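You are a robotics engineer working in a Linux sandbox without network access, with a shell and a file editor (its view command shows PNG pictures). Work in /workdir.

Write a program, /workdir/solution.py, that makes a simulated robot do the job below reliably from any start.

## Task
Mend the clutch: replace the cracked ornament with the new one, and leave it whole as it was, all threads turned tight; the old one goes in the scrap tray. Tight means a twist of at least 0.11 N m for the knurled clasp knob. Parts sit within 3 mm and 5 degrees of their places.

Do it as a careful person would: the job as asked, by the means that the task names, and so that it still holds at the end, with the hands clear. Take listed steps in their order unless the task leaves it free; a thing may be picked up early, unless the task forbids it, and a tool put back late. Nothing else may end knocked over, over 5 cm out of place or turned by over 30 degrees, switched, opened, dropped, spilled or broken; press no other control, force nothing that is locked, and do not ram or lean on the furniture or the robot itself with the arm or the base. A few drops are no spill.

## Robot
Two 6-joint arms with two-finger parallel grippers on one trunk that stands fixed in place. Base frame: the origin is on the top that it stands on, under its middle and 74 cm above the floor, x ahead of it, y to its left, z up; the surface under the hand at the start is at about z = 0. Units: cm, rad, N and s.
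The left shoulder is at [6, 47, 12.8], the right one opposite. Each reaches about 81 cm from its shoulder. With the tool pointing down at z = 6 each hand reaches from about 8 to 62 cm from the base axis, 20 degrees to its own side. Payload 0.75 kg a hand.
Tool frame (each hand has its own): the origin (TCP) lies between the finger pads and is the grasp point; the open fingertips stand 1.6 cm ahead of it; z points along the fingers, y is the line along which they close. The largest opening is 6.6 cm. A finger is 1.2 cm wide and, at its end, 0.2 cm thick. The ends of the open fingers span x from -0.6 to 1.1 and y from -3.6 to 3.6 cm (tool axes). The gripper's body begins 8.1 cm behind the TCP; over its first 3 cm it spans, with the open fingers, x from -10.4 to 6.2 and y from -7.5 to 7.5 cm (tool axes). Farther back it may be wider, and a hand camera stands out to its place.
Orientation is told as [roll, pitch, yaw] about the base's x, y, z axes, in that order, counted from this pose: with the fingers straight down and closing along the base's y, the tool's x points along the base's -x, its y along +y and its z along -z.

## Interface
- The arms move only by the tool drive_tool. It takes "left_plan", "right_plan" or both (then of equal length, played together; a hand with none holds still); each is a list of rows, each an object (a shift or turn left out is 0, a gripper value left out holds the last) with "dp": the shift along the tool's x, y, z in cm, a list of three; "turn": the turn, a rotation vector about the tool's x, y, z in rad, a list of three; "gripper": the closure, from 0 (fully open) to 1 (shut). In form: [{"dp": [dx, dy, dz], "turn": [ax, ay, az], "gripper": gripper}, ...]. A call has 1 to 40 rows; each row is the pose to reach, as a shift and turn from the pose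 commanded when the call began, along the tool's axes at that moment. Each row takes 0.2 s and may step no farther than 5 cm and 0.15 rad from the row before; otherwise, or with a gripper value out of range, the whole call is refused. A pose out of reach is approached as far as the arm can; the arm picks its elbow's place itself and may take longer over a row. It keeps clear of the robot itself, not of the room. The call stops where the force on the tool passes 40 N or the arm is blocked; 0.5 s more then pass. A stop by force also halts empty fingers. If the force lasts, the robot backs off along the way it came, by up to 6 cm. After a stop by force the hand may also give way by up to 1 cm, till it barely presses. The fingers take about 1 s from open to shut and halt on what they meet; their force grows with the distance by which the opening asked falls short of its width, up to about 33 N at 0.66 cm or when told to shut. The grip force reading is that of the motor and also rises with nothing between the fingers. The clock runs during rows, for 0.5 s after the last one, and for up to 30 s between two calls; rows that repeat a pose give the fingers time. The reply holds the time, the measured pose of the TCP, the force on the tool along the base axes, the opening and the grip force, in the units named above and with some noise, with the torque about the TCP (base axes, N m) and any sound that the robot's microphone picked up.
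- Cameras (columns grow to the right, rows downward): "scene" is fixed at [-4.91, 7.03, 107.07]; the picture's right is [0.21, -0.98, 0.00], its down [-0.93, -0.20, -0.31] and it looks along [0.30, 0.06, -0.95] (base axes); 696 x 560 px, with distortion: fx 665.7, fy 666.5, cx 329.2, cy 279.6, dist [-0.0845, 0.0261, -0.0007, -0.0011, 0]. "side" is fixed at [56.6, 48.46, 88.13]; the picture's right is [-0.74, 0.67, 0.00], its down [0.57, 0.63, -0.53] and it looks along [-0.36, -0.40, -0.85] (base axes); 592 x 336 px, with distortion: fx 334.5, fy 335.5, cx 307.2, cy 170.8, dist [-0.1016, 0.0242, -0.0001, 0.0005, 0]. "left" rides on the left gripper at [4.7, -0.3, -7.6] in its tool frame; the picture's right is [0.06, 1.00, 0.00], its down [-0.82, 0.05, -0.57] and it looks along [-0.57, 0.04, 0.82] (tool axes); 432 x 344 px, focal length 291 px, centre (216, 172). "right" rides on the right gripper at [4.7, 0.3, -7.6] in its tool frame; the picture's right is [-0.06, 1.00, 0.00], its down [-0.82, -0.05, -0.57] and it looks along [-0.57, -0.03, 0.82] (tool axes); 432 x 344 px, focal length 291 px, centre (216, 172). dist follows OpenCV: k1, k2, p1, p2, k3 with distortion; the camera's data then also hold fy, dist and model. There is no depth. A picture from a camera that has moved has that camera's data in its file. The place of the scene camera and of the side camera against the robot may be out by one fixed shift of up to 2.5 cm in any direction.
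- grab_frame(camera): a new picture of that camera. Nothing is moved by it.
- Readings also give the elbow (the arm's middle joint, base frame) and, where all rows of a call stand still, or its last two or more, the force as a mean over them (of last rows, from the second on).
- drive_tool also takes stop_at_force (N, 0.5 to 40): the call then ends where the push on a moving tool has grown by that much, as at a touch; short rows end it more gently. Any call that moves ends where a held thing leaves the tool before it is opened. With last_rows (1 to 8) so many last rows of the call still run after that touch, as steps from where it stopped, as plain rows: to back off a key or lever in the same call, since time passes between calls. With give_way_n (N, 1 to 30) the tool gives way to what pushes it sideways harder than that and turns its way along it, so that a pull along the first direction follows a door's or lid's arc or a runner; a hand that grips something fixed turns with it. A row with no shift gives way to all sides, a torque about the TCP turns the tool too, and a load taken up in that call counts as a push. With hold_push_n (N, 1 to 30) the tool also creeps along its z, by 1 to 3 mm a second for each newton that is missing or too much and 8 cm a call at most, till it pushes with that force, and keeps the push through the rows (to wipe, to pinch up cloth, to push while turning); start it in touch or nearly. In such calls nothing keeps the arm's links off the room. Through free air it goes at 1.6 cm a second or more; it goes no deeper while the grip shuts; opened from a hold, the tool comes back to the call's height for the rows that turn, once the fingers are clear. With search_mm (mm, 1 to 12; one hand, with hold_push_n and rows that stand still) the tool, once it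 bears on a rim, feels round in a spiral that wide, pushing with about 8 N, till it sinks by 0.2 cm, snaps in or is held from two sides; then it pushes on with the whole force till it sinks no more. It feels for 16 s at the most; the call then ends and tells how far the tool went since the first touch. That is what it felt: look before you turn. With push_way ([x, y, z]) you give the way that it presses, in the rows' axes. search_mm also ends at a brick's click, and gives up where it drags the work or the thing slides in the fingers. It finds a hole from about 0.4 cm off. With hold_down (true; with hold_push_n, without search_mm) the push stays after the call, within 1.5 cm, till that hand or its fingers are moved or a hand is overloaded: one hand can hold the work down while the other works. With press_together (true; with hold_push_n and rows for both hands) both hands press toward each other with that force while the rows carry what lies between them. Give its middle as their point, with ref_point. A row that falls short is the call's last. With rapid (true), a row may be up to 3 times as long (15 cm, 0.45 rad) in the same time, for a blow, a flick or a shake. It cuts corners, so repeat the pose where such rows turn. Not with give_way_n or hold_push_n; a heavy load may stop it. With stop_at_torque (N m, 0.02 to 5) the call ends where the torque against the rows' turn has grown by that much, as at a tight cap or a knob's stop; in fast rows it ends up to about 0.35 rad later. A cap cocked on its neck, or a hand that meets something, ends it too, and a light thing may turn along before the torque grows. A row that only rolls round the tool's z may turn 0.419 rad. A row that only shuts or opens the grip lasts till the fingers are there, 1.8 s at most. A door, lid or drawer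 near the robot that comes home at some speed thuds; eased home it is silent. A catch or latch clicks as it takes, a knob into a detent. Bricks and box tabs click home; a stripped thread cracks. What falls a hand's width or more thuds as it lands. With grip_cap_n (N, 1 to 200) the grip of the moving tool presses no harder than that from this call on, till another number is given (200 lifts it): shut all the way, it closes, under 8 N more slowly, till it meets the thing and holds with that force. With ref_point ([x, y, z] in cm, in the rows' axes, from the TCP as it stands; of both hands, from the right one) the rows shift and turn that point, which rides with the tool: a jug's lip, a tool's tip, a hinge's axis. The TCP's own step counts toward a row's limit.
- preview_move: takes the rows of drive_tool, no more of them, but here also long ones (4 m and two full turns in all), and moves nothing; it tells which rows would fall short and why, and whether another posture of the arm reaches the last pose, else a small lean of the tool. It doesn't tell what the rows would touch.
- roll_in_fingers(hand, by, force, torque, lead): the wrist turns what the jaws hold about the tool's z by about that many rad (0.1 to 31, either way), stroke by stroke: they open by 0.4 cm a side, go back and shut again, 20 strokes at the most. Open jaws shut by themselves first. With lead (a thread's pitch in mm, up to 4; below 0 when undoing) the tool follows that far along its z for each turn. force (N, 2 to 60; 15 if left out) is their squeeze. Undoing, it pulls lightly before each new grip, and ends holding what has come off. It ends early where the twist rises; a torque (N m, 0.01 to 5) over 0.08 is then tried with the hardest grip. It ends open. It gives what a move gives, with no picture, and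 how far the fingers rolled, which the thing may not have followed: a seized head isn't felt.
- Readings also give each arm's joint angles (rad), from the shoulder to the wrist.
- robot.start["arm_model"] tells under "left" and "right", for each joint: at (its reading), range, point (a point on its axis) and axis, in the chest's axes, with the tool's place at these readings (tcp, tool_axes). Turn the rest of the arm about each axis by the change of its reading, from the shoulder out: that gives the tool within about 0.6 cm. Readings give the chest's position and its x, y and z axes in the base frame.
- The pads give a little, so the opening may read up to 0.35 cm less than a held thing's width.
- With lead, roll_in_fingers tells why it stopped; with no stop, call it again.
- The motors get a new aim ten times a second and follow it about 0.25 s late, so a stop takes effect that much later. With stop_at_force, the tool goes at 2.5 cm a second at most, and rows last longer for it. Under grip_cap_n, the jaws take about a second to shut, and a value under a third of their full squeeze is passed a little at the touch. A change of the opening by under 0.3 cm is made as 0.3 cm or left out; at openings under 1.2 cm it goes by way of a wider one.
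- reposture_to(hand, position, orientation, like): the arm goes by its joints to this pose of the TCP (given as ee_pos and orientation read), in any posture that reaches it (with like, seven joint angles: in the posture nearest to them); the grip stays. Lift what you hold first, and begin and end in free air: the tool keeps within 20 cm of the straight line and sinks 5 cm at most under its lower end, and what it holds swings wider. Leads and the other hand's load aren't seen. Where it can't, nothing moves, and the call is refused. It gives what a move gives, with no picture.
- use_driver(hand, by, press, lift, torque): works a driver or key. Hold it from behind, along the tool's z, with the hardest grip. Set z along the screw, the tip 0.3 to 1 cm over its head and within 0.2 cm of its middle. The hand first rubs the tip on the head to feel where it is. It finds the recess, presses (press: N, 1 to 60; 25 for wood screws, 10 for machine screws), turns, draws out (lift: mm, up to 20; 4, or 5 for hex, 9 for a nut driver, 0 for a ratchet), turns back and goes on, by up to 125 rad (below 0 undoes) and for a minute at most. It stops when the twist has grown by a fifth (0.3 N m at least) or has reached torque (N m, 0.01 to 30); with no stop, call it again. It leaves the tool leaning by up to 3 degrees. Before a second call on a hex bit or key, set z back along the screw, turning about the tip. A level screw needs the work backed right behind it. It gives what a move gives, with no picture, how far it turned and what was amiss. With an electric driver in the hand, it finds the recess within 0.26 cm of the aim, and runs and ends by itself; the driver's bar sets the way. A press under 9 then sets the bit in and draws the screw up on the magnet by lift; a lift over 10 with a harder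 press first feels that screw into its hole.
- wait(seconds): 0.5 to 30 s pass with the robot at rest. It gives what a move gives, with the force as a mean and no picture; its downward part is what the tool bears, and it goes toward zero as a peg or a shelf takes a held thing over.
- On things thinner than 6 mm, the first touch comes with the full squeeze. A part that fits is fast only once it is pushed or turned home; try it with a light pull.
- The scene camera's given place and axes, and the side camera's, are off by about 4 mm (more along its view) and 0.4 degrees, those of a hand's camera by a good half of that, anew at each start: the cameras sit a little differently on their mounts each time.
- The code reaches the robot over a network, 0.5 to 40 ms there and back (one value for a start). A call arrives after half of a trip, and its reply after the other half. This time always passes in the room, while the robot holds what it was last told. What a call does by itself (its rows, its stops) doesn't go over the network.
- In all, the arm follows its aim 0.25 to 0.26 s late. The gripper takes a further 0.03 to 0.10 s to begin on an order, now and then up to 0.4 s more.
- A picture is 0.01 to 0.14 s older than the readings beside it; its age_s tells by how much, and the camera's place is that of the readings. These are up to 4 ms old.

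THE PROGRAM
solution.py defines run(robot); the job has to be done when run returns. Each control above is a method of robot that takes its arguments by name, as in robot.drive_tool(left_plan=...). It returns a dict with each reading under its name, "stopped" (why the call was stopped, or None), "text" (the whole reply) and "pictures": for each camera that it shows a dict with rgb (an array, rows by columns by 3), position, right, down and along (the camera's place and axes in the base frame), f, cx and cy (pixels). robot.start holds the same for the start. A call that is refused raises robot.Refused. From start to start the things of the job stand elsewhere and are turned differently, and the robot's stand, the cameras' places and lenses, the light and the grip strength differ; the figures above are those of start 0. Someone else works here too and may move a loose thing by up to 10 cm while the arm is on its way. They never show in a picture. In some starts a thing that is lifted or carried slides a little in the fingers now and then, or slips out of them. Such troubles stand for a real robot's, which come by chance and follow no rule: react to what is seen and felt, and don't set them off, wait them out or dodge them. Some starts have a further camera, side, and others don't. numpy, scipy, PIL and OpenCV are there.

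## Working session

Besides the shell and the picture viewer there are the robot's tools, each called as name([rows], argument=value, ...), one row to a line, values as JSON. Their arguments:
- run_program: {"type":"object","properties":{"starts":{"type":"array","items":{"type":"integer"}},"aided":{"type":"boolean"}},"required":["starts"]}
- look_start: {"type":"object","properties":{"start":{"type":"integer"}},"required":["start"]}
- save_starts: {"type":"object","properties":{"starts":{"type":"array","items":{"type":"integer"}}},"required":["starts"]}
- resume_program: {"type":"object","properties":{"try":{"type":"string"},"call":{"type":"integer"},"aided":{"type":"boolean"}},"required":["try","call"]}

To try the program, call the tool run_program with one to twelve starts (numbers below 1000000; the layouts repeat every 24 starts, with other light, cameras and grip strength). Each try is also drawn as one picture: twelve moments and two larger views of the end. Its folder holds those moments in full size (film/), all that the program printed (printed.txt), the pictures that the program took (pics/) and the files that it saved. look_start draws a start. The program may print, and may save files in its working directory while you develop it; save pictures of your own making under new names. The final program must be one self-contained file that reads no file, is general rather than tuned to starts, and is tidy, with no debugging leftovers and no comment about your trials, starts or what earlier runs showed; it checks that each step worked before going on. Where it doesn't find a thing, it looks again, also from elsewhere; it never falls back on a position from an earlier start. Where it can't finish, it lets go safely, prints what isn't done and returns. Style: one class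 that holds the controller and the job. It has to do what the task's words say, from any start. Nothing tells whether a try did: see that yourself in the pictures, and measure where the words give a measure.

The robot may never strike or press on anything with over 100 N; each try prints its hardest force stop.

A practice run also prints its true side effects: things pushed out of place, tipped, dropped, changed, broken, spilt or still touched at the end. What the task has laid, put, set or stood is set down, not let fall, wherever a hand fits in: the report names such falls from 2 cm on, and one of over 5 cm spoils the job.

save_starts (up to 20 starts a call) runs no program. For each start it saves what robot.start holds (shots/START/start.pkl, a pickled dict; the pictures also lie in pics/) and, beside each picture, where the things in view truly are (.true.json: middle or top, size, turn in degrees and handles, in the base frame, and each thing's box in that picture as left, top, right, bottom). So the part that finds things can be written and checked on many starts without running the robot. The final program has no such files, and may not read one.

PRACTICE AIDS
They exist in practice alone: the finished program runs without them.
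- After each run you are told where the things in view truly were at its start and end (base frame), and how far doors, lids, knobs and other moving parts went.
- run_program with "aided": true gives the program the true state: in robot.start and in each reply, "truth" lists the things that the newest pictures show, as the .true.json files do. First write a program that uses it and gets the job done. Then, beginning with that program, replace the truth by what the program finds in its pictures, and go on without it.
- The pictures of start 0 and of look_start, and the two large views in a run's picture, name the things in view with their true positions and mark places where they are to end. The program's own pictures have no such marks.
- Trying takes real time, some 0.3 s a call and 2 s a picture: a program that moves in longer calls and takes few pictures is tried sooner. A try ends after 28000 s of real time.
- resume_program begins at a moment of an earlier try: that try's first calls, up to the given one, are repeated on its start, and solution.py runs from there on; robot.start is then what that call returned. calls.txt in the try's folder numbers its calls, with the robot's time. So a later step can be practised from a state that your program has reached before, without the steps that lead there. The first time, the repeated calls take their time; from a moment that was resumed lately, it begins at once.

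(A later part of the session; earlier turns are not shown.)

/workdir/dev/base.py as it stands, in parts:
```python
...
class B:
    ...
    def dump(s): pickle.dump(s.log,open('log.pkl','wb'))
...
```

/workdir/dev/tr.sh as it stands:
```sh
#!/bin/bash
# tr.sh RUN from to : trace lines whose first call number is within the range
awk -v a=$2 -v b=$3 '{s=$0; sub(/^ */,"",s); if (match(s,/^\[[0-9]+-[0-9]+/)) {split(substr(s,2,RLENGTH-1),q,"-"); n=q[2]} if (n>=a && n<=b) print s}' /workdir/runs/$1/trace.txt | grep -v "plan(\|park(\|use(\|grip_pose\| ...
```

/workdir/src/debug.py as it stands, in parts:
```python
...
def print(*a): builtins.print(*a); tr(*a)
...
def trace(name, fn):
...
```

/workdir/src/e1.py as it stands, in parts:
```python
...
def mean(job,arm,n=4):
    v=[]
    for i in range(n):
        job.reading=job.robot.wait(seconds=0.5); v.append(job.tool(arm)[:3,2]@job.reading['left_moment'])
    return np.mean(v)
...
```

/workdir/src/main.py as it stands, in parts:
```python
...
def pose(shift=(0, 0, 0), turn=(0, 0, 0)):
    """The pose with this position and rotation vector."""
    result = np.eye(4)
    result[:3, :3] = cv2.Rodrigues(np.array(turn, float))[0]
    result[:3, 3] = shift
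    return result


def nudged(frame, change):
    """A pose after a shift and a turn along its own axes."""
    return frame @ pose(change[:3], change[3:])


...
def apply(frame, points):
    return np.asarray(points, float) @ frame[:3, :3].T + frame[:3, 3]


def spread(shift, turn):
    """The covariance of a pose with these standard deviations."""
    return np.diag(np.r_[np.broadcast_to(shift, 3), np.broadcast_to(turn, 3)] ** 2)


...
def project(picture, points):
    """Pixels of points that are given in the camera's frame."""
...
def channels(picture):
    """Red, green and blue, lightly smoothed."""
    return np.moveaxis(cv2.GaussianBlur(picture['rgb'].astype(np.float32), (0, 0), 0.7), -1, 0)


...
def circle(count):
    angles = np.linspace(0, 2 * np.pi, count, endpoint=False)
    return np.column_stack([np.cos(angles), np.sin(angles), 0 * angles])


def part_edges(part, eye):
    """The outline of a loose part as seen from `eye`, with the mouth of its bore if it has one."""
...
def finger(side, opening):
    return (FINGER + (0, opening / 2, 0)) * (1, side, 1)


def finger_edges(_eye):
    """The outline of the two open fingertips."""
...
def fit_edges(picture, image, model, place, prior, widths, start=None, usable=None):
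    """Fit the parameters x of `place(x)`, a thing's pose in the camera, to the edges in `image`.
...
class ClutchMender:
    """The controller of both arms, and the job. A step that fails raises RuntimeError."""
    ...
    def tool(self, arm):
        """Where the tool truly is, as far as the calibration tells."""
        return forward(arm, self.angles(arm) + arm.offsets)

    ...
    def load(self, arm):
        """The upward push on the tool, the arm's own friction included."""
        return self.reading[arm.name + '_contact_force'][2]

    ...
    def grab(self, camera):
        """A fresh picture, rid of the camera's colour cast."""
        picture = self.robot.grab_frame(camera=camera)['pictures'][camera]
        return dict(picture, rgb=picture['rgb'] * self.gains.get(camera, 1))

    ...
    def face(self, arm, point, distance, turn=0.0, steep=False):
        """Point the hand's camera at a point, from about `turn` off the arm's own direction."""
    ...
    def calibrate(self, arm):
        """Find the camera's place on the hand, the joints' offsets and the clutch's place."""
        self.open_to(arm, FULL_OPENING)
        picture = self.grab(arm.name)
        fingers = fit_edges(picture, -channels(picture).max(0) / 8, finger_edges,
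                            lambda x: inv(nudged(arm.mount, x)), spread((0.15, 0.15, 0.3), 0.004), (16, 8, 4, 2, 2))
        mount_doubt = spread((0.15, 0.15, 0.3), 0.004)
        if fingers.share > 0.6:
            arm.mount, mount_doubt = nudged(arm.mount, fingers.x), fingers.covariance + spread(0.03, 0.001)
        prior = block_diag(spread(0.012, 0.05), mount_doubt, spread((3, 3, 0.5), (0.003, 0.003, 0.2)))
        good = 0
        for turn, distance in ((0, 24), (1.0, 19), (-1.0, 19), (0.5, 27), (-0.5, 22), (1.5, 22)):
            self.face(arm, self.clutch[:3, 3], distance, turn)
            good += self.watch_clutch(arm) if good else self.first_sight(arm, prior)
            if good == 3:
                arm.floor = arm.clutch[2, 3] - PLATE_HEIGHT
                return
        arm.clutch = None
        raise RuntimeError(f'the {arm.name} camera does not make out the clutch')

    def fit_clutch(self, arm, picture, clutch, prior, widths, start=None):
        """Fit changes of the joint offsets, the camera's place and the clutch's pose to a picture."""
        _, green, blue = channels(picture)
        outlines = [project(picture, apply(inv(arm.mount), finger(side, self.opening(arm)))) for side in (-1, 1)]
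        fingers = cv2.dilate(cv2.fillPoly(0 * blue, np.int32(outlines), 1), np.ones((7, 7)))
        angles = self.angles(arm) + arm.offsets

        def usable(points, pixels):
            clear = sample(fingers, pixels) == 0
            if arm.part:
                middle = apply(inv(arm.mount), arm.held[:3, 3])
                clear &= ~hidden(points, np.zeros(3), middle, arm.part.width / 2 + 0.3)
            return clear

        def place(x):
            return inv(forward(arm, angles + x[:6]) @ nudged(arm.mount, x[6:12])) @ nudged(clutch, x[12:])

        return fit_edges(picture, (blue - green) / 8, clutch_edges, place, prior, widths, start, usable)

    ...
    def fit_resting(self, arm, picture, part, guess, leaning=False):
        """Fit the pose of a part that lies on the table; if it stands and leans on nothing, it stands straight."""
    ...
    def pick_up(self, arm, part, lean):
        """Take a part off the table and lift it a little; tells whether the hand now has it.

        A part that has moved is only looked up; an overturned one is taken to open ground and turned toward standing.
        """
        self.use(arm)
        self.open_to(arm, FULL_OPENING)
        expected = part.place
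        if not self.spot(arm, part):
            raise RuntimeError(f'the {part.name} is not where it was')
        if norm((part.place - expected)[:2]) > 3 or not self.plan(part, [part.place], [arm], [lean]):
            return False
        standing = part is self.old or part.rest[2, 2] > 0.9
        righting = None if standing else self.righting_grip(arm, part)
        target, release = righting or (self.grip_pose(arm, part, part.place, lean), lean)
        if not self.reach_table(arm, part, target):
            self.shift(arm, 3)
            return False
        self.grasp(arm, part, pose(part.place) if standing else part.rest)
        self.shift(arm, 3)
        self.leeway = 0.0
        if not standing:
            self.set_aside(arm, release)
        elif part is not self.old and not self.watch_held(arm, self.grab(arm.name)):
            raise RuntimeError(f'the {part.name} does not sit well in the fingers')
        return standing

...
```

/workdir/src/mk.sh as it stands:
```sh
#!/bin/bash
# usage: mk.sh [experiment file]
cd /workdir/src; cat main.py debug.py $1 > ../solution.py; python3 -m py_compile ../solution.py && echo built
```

```bash
cd /workdir; dev/tr.sh 045_start133 173 256 260
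```

```text
[173-179 t229] spot(left,cracked ornament) -> True hits 65 share 0.68 rest [52.04 21.75  3.11] axis [0. 0. 1.] TRUE [51.7, 19.6, 1.0] tilt 180
[172-179 t229] pick_up(left,cracked ornament,0.45) -> False
[181-188 t244] spot(left,cracked ornament) -> True hits 60 share 0.62 rest [52.02 21.17  3.42] axis [ 0. -0.  1.] TRUE [51.7, 19.6, 1.0] tilt 180
[193-194 t257] settle(left,T[51.83 21.12  7.37]z[-0. -0.],0.30) miss [-0.09 -0.04 -0.01] [ 0.1  -0.01  0.23]
[195-195 t257] stays(left,cracked ornament) -> True hits 60 share 0.62 rest [52.74 20.98  3.39] axis [0. 0. 1.] TRUE [51.7, 19.6, 1.0] tilt 180
[196-197 t259] settle(left,T[52.55 20.93  5.34]z[-0. -0.]) miss [ 0.08 -0.1   0.08] [-0.06  0.16  0.29]
[198-208 t267] slide(left,[0.2  0.   0.95],T[52.74 20.98  3.39]z[0. 0.],0,0.12,0.40) -> True
[209-209 t267] stays(left,cracked ornament) -> True hits 52 share 0.54 rest [52.81 21.08  3.38] axis [0. 0. 1.] TRUE [51.7, 19.6, 1.0] tilt 180
[189-209 t267] reach_table(left,cracked ornament,T[51.83 21.12  4.37]z[-0. -0.]) -> True
[210-210 t269] grasp(left,cracked ornament,T[52.81 21.08  3.38]z[0. 0.]) TRUE [51.6, 19.3, 1.0] tilt 180 undone 41.4 tw -0.06 open 3.19 F [-6.9, 4.7, -0.3] M [0.0, -0.05, -0.06]
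[180-211 t270] pick_up(left,cracked ornament,0) -> True
[172-211 t270] fetch(cracked ornament,[39.85 16.35  1.4 ],[left,right]) -> {arm=left lean=0 yaws=[-2.90,-0.14]}
[216-216 t281] settle(left,T[40.23 16.3   7.09]z[ 0. -0.],0.40) miss [-0.35 -0.06 -0.19] [-0.12  0.38 -0.1 ]
[212-216 t281] hover(left,[39.85 16.35  2.97],0)
[217-217 t281] over_tray(left,1.20) -> False
[218-220 t286] search(tray,2.50,[39.85 16.35  0.4 ],..) -> T[39.85 16.35  0.4 ]z[0. 0.]
[218-220 t286] find_tray()
!! 222 drive_tool stopped in row 7 (left hand): the held thing left the tool; the commanded pose is now the measured one []
[221-223 t294] hover(left,[39.85 16.35  2.97],0) -> RAISED
[162-223 t294] scrap_old_ornament(True) -> RAISED
Could not put the cracked ornament in the tray: the cracked ornament slipped out of the fingers.
[224-227 t301] let_go()
[231-230 t305] watch_clutch(right,..,True) -> True hits 117 share 0.99 clutch T[ 24.52 -10.55  12.26]z[-0.3 -0.2]
[233-232 t308] watch_clutch(right,..,True) -> True hits 102 share 0.89 clutch T[ 24.41 -10.57  12.43]z[-1.1  0.2]
[228-232 t308] height_on_stud(right,cracked ornament) hits 102 share 0.89
[233-235 t313] search(tray,2.50,[39.85 16.35  0.4 ],..) -> T[40.   16.35  0.4 ]z[0. 0.]
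[233-235 t313] find_tray()
[237-237 t313] search(cracked ornament,1.00,[40.26 16.15  0.  ],..) -> [42.03 16.83  1.  ]
[236-237 t313] find(cracked ornament)
[239-243 t324] spot(left,cracked ornament) -> True hits 75 share 0.78 rest [42.43 19.27  3.67] axis [-0. -0.  1.] TRUE [41.3, 17.7, 1.4] tilt 0
[245-245 t329] settle(left,T[42.24 19.2   7.62]z[-0. -0.],0.30) miss [ 0.03 -0.03 -0.12] [ 0.13 -0.01 -0.11]
[246-246 t329] stays(left,cracked ornament) -> True hits 67 share 0.70 rest [42.5  19.13  3.49] axis [ 0. -0.  1.] TRUE [41.3, 17.7, 1.4] tilt 0
[247-248 t331] settle(left,T[42.31 19.05  5.44]z[-0. -0.]) miss [-0.   -0.   -0.02] [-0.32  0.   -0.08]
[249-251 t333] slide(left,[0.2  0.   0.95],T[42.5  19.13  3.49]z[0. 0.],0,0.12,0.40) -> True
[252-252 t333] stays(left,cracked ornament) -> True hits 52 share 0.54 rest [42.53 19.09  3.37] axis [ 0. -0.  1.] TRUE [41.3, 17.7, 1.4] tilt 0
[244-252 t333] reach_table(left,cracked ornament,T[42.24 19.2   4.62]z[-0. -0.]) -> True
[253-253 t335] grasp(left,cracked ornament,T[42.53 19.09  3.37]z[0. 0.]) -> RAISED undone 41.4 tw 0.06 open 0.0 F [-2.2, 0.6, 7.4] M [0.09, -0.01, 0.06]
[238-253 t335] pick_up(left,cracked ornament,0) -> RAISED
[238-253 t335] fetch(cracked ornament,[40.   16.35  1.4 ],[left,right]) -> RAISED
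[228-253 t335] scrap_old_ornament(True) -> RAISED
Could not put the cracked ornament in the tray: the fingers did not get hold of the cracked ornament.
```

```bash
cd /workdir; cat dev/pic.py; python3 dev/pic.py 045_start133:241-253; cat dev/s1.py
```

```text
import sys,pickle,numpy as np,cv2
ims=[]
for spec in sys.argv[1:]:
    run,calls=spec.split(':')
    L=[e for e in pickle.load(open(f'/workdir/runs/{run}/log.pkl','rb')) if e[0]!='state']
    if '-' in calls: a,b=map(int,calls.split('-')); idx=[i for i in range(a,min(b+1,len(L))) if L[i][0]=='grab_frame']
    else: idx=list(map(int,calls.split(',')))
    for i in idx:
        for n,p in L[i][2]['pictures'].items():
            im=cv2.resize(p['rgb'],(432,344))[...,::-1].copy(); cv2.putText(im,f'{run[-6:]} {i} {n}',(3,14),0,0.5,(255,0,0),1); ims.append(im)
ims+= [np.zeros_like(ims[0])]*(-len(ims)%3)
cv2.imwrite('/tmp/m.png',np.vstack([np.hstack(ims[i:i+3]) for i in range(0,len(ims),3)]))
"""replay the looks of spot() on ornaments"""
import sys,pickle,glob,warnings,time; warnings.simplefilter('ignore')
sys.path.insert(0,'/workdir/src')
from main import *
from multiprocessing import Pool
np.set_printoptions(precision=2,suppress=True,linewidth=170)
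def work(d):
    L=pickle.load(open(d+'/log.pkl','rb')); out=[]
    if 'arm_model' not in L[0][2]: return out
    job=ClutchMender(SimpleNamespace(start=L[0][2])); old=pickle.load(open(d+'/job.pkl','rb')); job.tray=old['tray']; job.gains=old.get('gains',{})
    n=-1
    for i,e in enumerate(L):
        n+=e[0]!='state'
        if e[0]!='state' or e[1]['name']!='spot' or 'ornament' not in e[2]['args']: continue
        part=job.old if 'cracked' in e[2]['args'] else job.new; arm=pickle.loads(e[2]['state']); arm.part=None
        grabs=[]; last=next(f[2] for f in L[i::-1] if 'left_joint angles' in f[2])
        for f in L[i+1:]:
            if f[0]=='state': break
            if 'left_joint angles' in f[2]: last=f[2]
            if f[0]=='grab_frame' and f[1]['camera']==arm.name: grabs.append({**last,**f[2]})
        tn='ornament' if part is job.new else 'cracked ornament'
        T=[t for g in grabs[:2] for t in g.get('truth',[]) if t['name']==tn and 'centre' in t]
        if len(grabs)<2 or len(T)<2 or norm(np.subtract(T[0]['centre'],T[1]['centre']))>0.5: continue
        it=iter(grabs); T=T[1]
        def face(*a): job.reading=next(it)
        job.face=face; job.robot=SimpleNamespace(grab_frame=lambda camera: job.reading)
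        part.place=np.array(T['centre'],float); t=time.process_time()
        try: ok=job.spot(arm,part)
        except Exception as x: out.append((d,n,'EXC',repr(x))); continue
        tilt=np.degrees(np.arccos(part.rest[2,2])) if hasattr(part,'rest') else -1
        out.append((d[-12:],n,tn[:3],bool(ok),round(tilt),T['tilt'],(part.place-T['centre']),round(time.process_time()-t,1)))
    return out
if __name__=='__main__':
    ds=[d for p in sys.argv[1:] for d in sorted(glob.glob('/workdir/runs/'+p)) if glob.glob(d+'/job.pkl')]
    with Pool(2) as p: R=[r for o in p.map(work,ds,1) for r in o]
    good=[r for r in R if r[2]!='EXC' and r[3] and abs(r[4]-r[5])<25]
    print(len(good),'of',len(R),'right; by true tilt',{k:sum(1 for r in good if round(r[5]/90)==k) for k in range(3)},'cpu',np.mean([r[-1] for r in good]))
    for r in R[:0] if len(good)==0 else R:
        if not any(r is g for g in good) or 30<r[5]<150: print(*r)
```

View /tmp/m.png

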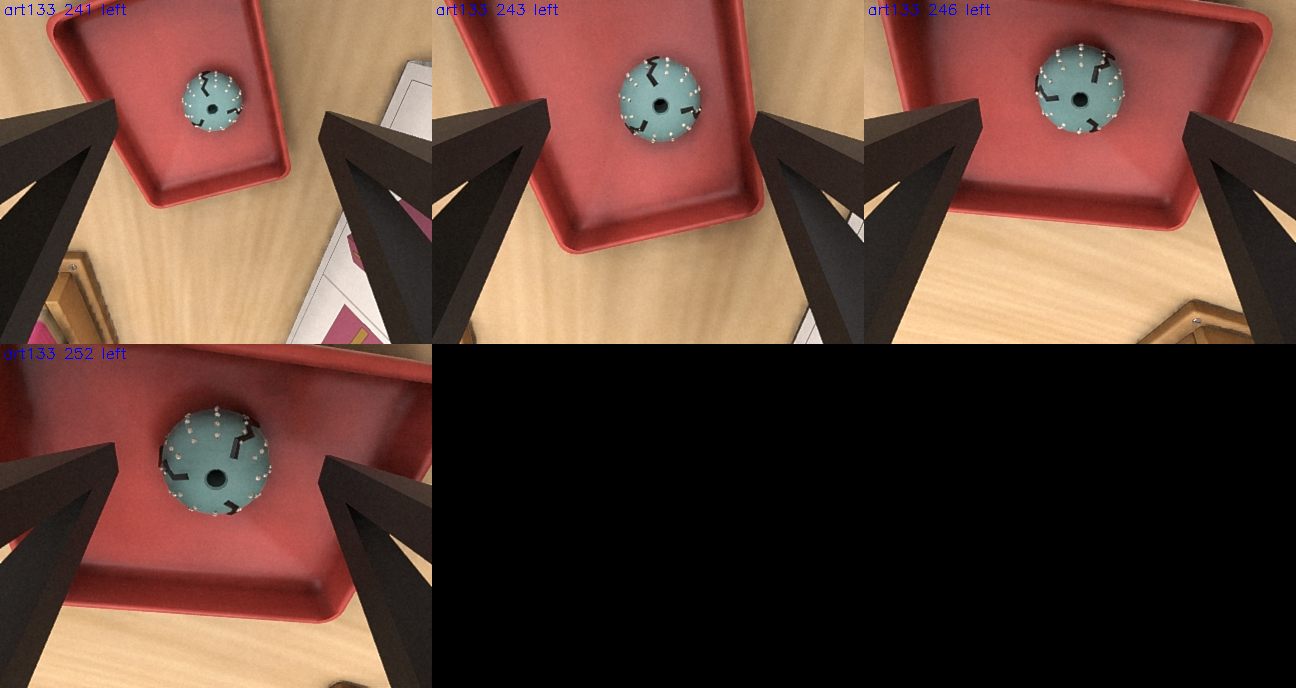

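```bash
cd /workdir; cat > dev/z1.py <<'E'
import sys,pickle,warnings; warnings.simplefilter('ignore')
sys.path.insert(0,'/workdir/src')
from main import *
np.set_printoptions(precision=2,suppress=True,linewidth=170)
d='/workdir/runs/045_start133'
L=pickle.load(open(d+'/log.pkl','rb'))
job=ClutchMender(SimpleNamespace(start=L[0][2])); old=pickle.load(open(d+'/job.pkl','rb')); job.tray=old['tray']; job.gains=old.get('gains',{})
n=-1; ims=[]
for e in L:
    n+=e[0]!='state'
    if e[0]=='state': arm=pickle.loads(e[2]['state']); continue
    if 'left_joint angles' in e[2]: last=e[2]
    if n in (243,246,252):
        job.reading={**last,**e[2]}; job.robot=SimpleNamespace(grab_frame=lambda camera: job.reading)
        pic=job.grab('left'); im=cv2.resize(e[2]['pictures']['left']['rgb'][...,::-1],None,fx=3,fy=3,interpolation=cv2.INTER_CUBIC)
        print(n,'mount',arm.mount[:3,3],'tool',job.tool(arm)[:3,3],'read',last['left_ee_pos'])
        for z,col in ((3.4,(0,0,255)),(2.4,(0,255,0))):
            f=job.fit_resting(arm,pic,job.old,pose((42.5,19.1,z)))
            print('  ',z,f.frame[:3,3],f.share,f.score)
            rel=inv(job.tool(arm)@arm.mount)@f.frame
            for p in project(pic,apply(rel,part_edges(job.old,inv(rel)[:3,3])[:,0])): cv2.circle(im,tuple(np.int32(p*3+1)),1,col,-1)
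        for s in (-1,1):
            cv2.polylines(im,[np.int32(project(pic,apply(inv(arm.mount),finger(s,6.6)[:4]))*3+1)],False,(255,255,0))
        ims.append(im[:600,250:1100])
cv2.imwrite('/tmp/m.png',np.vstack([np.hstack(ims[:2]),np.hstack([ims[2],0*ims[2]])]))
E
python3 dev/z1.py
```

```text
243 mount [ 4.77 -0.07 -8.01] tool [41.79 18.73  8.2 ] read [41.06, 17.54, 7.42]
   3.4 [42.43 19.27  3.68] 0.75 162
   2.4 [42.43 19.27  3.66] 0.7395833333333334 161
246 mount [ 4.77 -0.07 -8.01] tool [42.28 19.17  7.51] read [41.59, 18.0, 6.8]
   3.4 [42.5  19.13  3.48] 0.6770833333333334 144
   2.4 [42.5  19.12  3.47] 0.6666666666666666 142
252 mount [ 4.77 -0.07 -8.01] tool [42.24 19.11  4.35] read [41.56, 17.96, 3.67]
   3.4 [42.53 19.09  3.36] 0.5833333333333334 123
   2.4 [42.53 19.09  3.36] 0.59375 124
```

View /tmp/m.png

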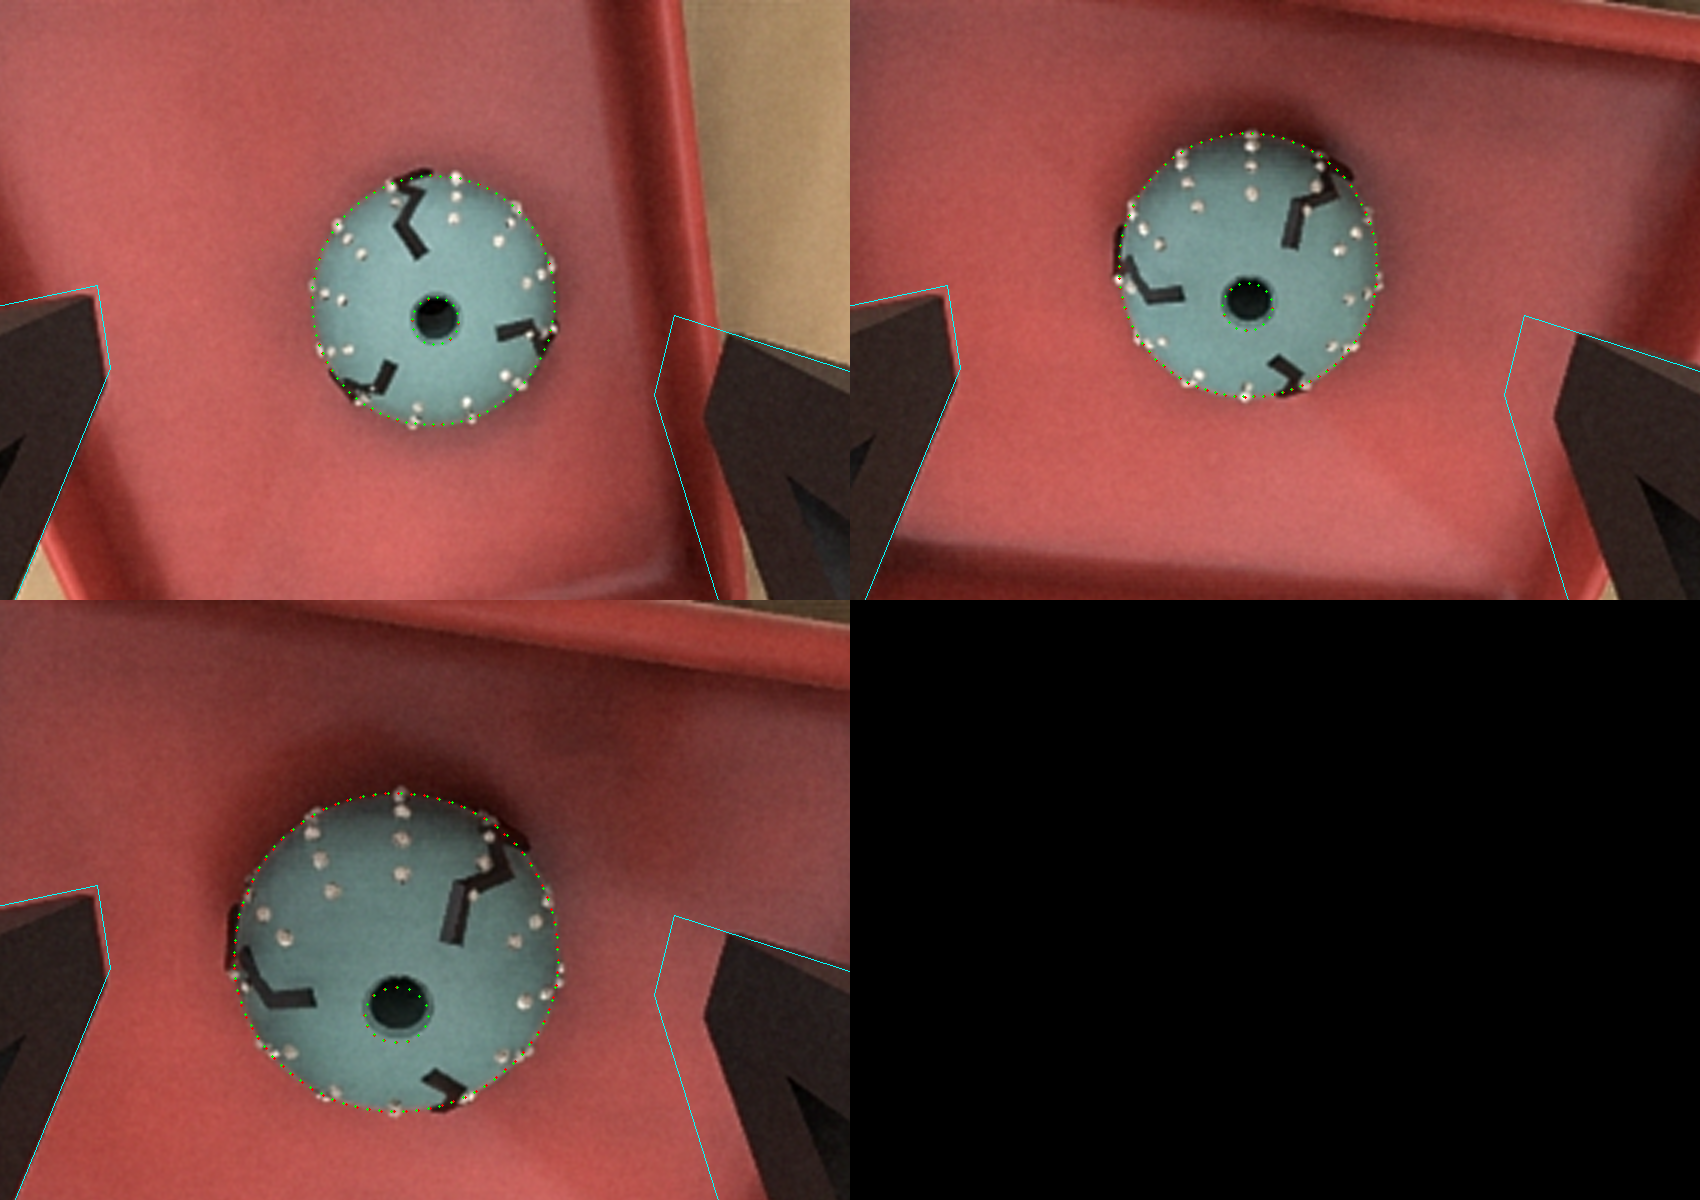

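```bash
cd /workdir; cat > dev/z2.py <<'E'
"""collect the first picture of each calibration, and pictures with open fingers"""
import sys,pickle,glob,re,warnings; warnings.simplefilter('ignore')
sys.path.insert(0,'/workdir/src')
from main import *
from multiprocessing import Pool
np.set_printoptions(precision=2,suppress=True,linewidth=170)
def work(d):
    out=[]
    try: L=pickle.load(open(d+'/log.pkl','rb')); T=open(d+'/trace.txt').read()
    except Exception: return out
    if 'arm_model' not in L[0][2] or L[0][2].get('time',0)>0: return out
    C=[e for e in L if e[0]!='state']
    seen=set()
    for a,b,name in re.findall(r'\[(\d+)-(\d+) t\d+\] calibrate\((\w+)\)',T):
        if name in seen: continue
        seen.add(name)
        pics=[e[2]['pictures'][name] for e in C[int(a):int(b)+1] if e[0]=='grab_frame' and e[1]['camera']==name]
        job=ClutchMender(SimpleNamespace(start=L[0][2])); arm=next(x for x in job.arms if x.name==name)
        out.append((d[14:],name,arm.mount,[{k:p[k] for k in ('rgb','f','cx','cy')} for p in pics]))
    return out
if __name__=='__main__':
    ds=sorted(glob.glob('/workdir/runs/03[0-9]_*')+glob.glob('/workdir/runs/04*'))
    with Pool(2) as p: R=[r for o in p.map(work,ds,1) for r in o]
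    pickle.dump(R,open('/tmp/FING.pkl','wb')); print(len(R))
    S=[]
    for d,name,mount,pics in R:
        picture=pics[0]
        f=fit_edges(picture, -channels(picture).max(0) / 8, finger_edges, lambda x: inv(nudged(mount, x)), spread((0.15, 0.15, 0.3), 0.004), (16, 8, 4, 2, 2))
        S.append((f.share,d,name,f.x))
    for s in sorted(S,key=lambda s:s[0])[:16]: print(round(s[0],2),*s[1:3],s[3][:3],np.degrees(s[3][3:]))
    X=np.array([s[3] for s in S if s[0]>0.9]); print(len(X),'mean',X.mean(0)*[1,1,1,57,57,57],'sd',X.std(0)*[1,1,1,57,57,57],'max',abs(X).max(0)*[1,1,1,57,57,57])
E
time python3 dev/z2.py
```

```text
122
0.6 045_start133 left [ 0.14  0.25 -0.35] [-0.14  0.31  0.4 ]
0.84 034_start102 left [-0.27  0.22  0.06] [-0.04 -0.57 -0.36]
0.84 035_start102 left [-0.27  0.22  0.06] [-0.06 -0.56 -0.39]
0.84 037_start102 left [-0.27  0.22  0.06] [-0.06 -0.56 -0.39]
0.84 038_start102 left [-0.27  0.22  0.06] [-0.04 -0.57 -0.36]
0.87 036_start44 left [-0.22  0.23  0.06] [-0.1  -0.58 -0.27]
0.9 034_start97 right [-0.31 -0.25 -0.32] [ 0.2  -0.22  0.01]
0.9 038_start97 right [-0.31 -0.25 -0.32] [ 0.2  -0.23  0.01]
0.91 037_start107 right [-0.23  0.23  0.13] [-0.32 -0.09 -0.02]
0.91 037_start97 right [-0.31 -0.25 -0.32] [ 0.2  -0.22  0.01]
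0.93 031_start94 left [ 0.21 -0.02  0.13] [-0.1   0.07 -0.07]
0.93 042_start114 left [-0.03  0.23  0.18] [-0.22 -0.2  -0.19]
0.93 042_start115 left [0.06 0.14 0.28] [-0.25 -0.01 -0.09]
0.93 042_start118 left [-0.15  0.07 -0.46] [ 0.01 -0.44 -0.34]
0.93 043_start128 right [ 0.27  0.01 -0.38] [0.05 0.63 0.34]
0.93 043_start128 left [-0.12 -0.09  0.51] [-0.06 -0.53 -0.24]
114 mean [ 0.    0.02 -0.02 -0.01 -0.02 -0.01] sd [0.12 0.14 0.24 0.12 0.28 0.17] max [0.32 0.35 0.63 0.32 0.62 0.41]
real	0m5.871s
user	0m5.509s
sys	0m3.205s
```

```bash
cd /workdir; cat > dev/z3.py <<'E'
import sys,pickle,warnings,time; warnings.simplefilter('ignore')
sys.path.insert(0,'/workdir/src')
from main import *
from multiprocessing import Pool
np.set_printoptions(precision=2,suppress=True,linewidth=170)
R=pickle.load(open('/tmp/FING.pkl','rb'))
R=list({(r[0].split('_')[1],r[1]):r for r in R}.values())
P=spread((0.15, 0.15, 0.3), 0.004)
def fit(picture,mount,widths,start=None,prior=P):
    return fit_edges(picture, -channels(picture).max(0) / 8, finger_edges, lambda x: inv(nudged(mount, x)), prior, widths, start)
best=lambda fs:max(fs,key=lambda f:f.hits)
M={'old':lambda p,m:fit(p,m,(16,8,4,2,2)),
   'wide':lambda p,m:fit(p,m,(28,16,8,4,2,2)),
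   'both':lambda p,m:best([fit(p,m,w) for w in ((16,8,4,2,2),(28,16,8,4,2,2))]),
   'multi':lambda p,m:best([fit(p,m,(16,8,4,2,2),np.r_[s,0,0,0]) for s in [(0,0,0)]+list(product((-0.2,0.2),(-0.2,0.2),(-0.3,0.3)))]),
}
def work(r):
    d,name,mount,pics=r; rng=np.random.default_rng(len(d)+int(d.split('start')[1])); out=[]
    ref=M['multi'](pics[0],mount); true=nudged(mount,ref.x)
    for k,p in enumerate([pics[0]]*3+pics[1:3]):
        m=mount if k==0 else nudged(true,rng.normal(size=6)*[0.18,0.18,0.3,0.005,0.005,0.005])
        row=[]
        for n,f in M.items():
            g=f(p,m); e=project(p,apply(inv(nudged(m,g.x)),finger_edges(0)[:,0]))-project(p,apply(inv(true),finger_edges(0)[:,0]))
            row.append((g.share,abs(e).max()))
        out.append((d,name,k,np.array(row)))
    return out
with Pool(2) as p: O=[x for o in p.map(work,R,1) for x in o]
A=np.array([o[3] for o in O]); K=np.array([o[2] for o in O]); print(len(R))
for i,n in enumerate(M):
    for lab,s in (('real',K==0),('pert',(K==1)|(K==2)),('other bg',K>2)):
        a=A[s,i]; print(n,lab,'n',len(a),'wrong',(a[:,1]>4).sum(),'max share of wrong',a[a[:,1]>4,0].max() if (a[:,1]>4).any() else 0,'min share of right',a[a[:,1]<=4,0].min().round(2))
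for o in O:
    if o[0].endswith('133') and o[2]==0: print(o)
E
time python3 dev/z3.py
```

```text
94
old real n 94 wrong 1 max share of wrong 0.6029411764705882 min share of right 0.84
old pert n 188 wrong 3 max share of wrong 0.5735294117647058 min share of right 0.84
old other bg n 188 wrong 6 max share of wrong 0.7058823529411765 min share of right 0.78
wide real n 94 wrong 1 max share of wrong 0.6029411764705882 min share of right 0.84
wide pert n 188 wrong 0 max share of wrong 0 min share of right 0.84
wide other bg n 188 wrong 1 max share of wrong 0.7058823529411765 min share of right 0.78
both real n 94 wrong 1 max share of wrong 0.6029411764705882 min share of right 0.84
both pert n 188 wrong 0 max share of wrong 0 min share of right 0.84
both other bg n 188 wrong 1 max share of wrong 0.7058823529411765 min share of right 0.78
multi real n 94 wrong 0 max share of wrong 0 min share of right 0.84
multi pert n 188 wrong 0 max share of wrong 0 min share of right 0.69
multi other bg n 188 wrong 0 max share of wrong 0 min share of right 0.78
('045_start133', 'right', 0, array([[1., 0.],
       [1., 0.],
       [1., 0.],
       [1., 0.]]))
('045_start133', 'left', 0, array([[ 0.6 , 29.55],
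       [ 0.6 , 29.61],
       [ 0.6 , 29.55],
       [ 0.9 ,  0.  ]]))
real	0m47.214s
user	1m30.710s
sys	0m1.956s
```

```bash
cd /workdir; python3 dev/pic.py 045_start133:104,7 034_start102:7 2>&1 | tail -3; grep -n "calibrate" runs/034_start102/trace.txt | cut -c1-120
```

```text
20:      [6-13 t22] calibrate(left) -> None dq [-0.19  0.67 -0.05 -2.05  0.99  2.73] floor 0.07
257:      [264-271 t325] calibrate(left) -> None dq [-0.24  0.3  -0.08 -2.61  1.59  3.14] floor 0.38
288:          [281-288 t353] calibrate(right) -> None dq [ 0.12 -0.2  -0.32  1.45 -0.62 -2.07] floor 0.34
397:      [358-365 t481] calibrate(right) -> None dq [ 0.14 -0.04 -0.46  1.21 -0.54 -2.16] floor 0.29
509:      [430-437 t618] calibrate(right) -> None dq [ 0.25  0.25 -0.68  1.61 -0.65 -2.94] floor 0.28
621:      [502-509 t756] calibrate(right) -> None dq [ 0.27  0.03 -0.69  1.43 -0.39 -2.31] floor 0.41
```

View /tmp/m.png

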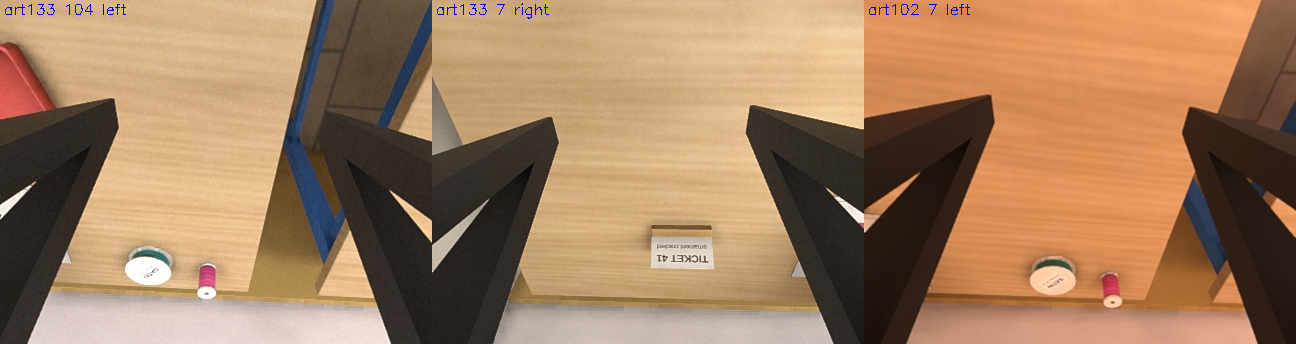

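```bash
cd /workdir; cat > /tmp/ed.py <<'E'
p='/workdir/src/main.py'; s=open(p).read()
def rep(a,b):
    global s
    assert s.count(a)==1,(s.count(a),a); s=s.replace(a,b)
rep('''        picture = self.grab(arm.name)
        fingers = fit_edges(picture, -channels(picture).max(0) / 8, finger_edges,
                            lambda x: inv(nudged(arm.mount, x)), spread((0.15, 0.15, 0.3), 0.004), (16, 8, 4, 2, 2))
        mount_doubt = spread((0.15, 0.15, 0.3), 0.004)
        if fingers.share > 0.6:
''','''        mount_doubt = spread((0.15, 0.15, 0.3), 0.004)
        fingers = self.fit_fingers(arm, mount_doubt)
        if fingers.share < 0.92:  # they may stand against the dark floor
            self.face(arm, self.clutch[:3, 3], 24)
            fingers = max(fingers, self.fit_fingers(arm, mount_doubt), key=lambda fit: fit.hits)
        if fingers.share > 0.65:
''')
rep('''    def fit_clutch(self, arm, picture, clutch, prior, widths, start=None):
''','''    def fit_fingers(self, arm, prior):
        """Fit a change of the camera's place on the hand to the open fingertips."""
        picture = self.grab(arm.name)
        image = -channels(picture).max(0) / 8
        fits = [fit_edges(picture, image, finger_edges, lambda x: inv(nudged(arm.mount, x)), prior, (16, 8, 4, 2, 2),
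                          np.r_[shift, 0, 0, 0])
                for shift in [(0, 0, 0), *product((-0.2, 0.2), (-0.2, 0.2), (-0.3, 0.3))]]
        return max(fits, key=lambda fit: fit.hits)

    def fit_clutch(self, arm, picture, clutch, prior, widths, start=None):
''')
rep("standing = part is self.old or part.rest[2, 2] > 0.9","standing = part.rest[2, 2] > 0.9 or part is self.old and part.rest[2, 2] < -0.9")
open(p,'w').write(s)
E
python3 /tmp/ed.py; awk 'length>120' src/main.py; grep -n "def pick_up" -A32 src/main.py | tail -22
```

```text
1157-            return False
1158-        standing = part.rest[2, 2] > 0.9 or part is self.old and part.rest[2, 2] < -0.9
1159-        righting = None if standing else self.righting_grip(arm, part)
1160-        target, release = righting or (self.grip_pose(arm, part, part.place, lean), lean)
1161-        if not self.reach_table(arm, part, target):
1162-            self.shift(arm, 3)
1163-            return False
1164-        self.grasp(arm, part, pose(part.place) if standing else part.rest)
1165-        self.shift(arm, 3)
1166-        self.leeway = 0.0
1167-        if not standing:
1168-            self.set_aside(arm, release)
1169-        elif part is not self.old and not self.watch_held(arm, self.grab(arm.name)):
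1170-            raise RuntimeError(f'the {part.name} does not sit well in the fingers')
1171-        return standing
1172-
1173-    def hover(self, arm, point, lean):
1174-        """Bring the held part to just above a point."""
1175-        target = raised(self.grip_pose(arm, arm.part, point, lean, arm.held[:3, 3]), 3.5)
1176-        self.travel(arm, target)
1177-        self.settle(arm, target, 0.4)
1178-
```

```bash
cd /workdir; cp src/main.py src/main_v16.py; src/mk.sh
```

```text
built
```

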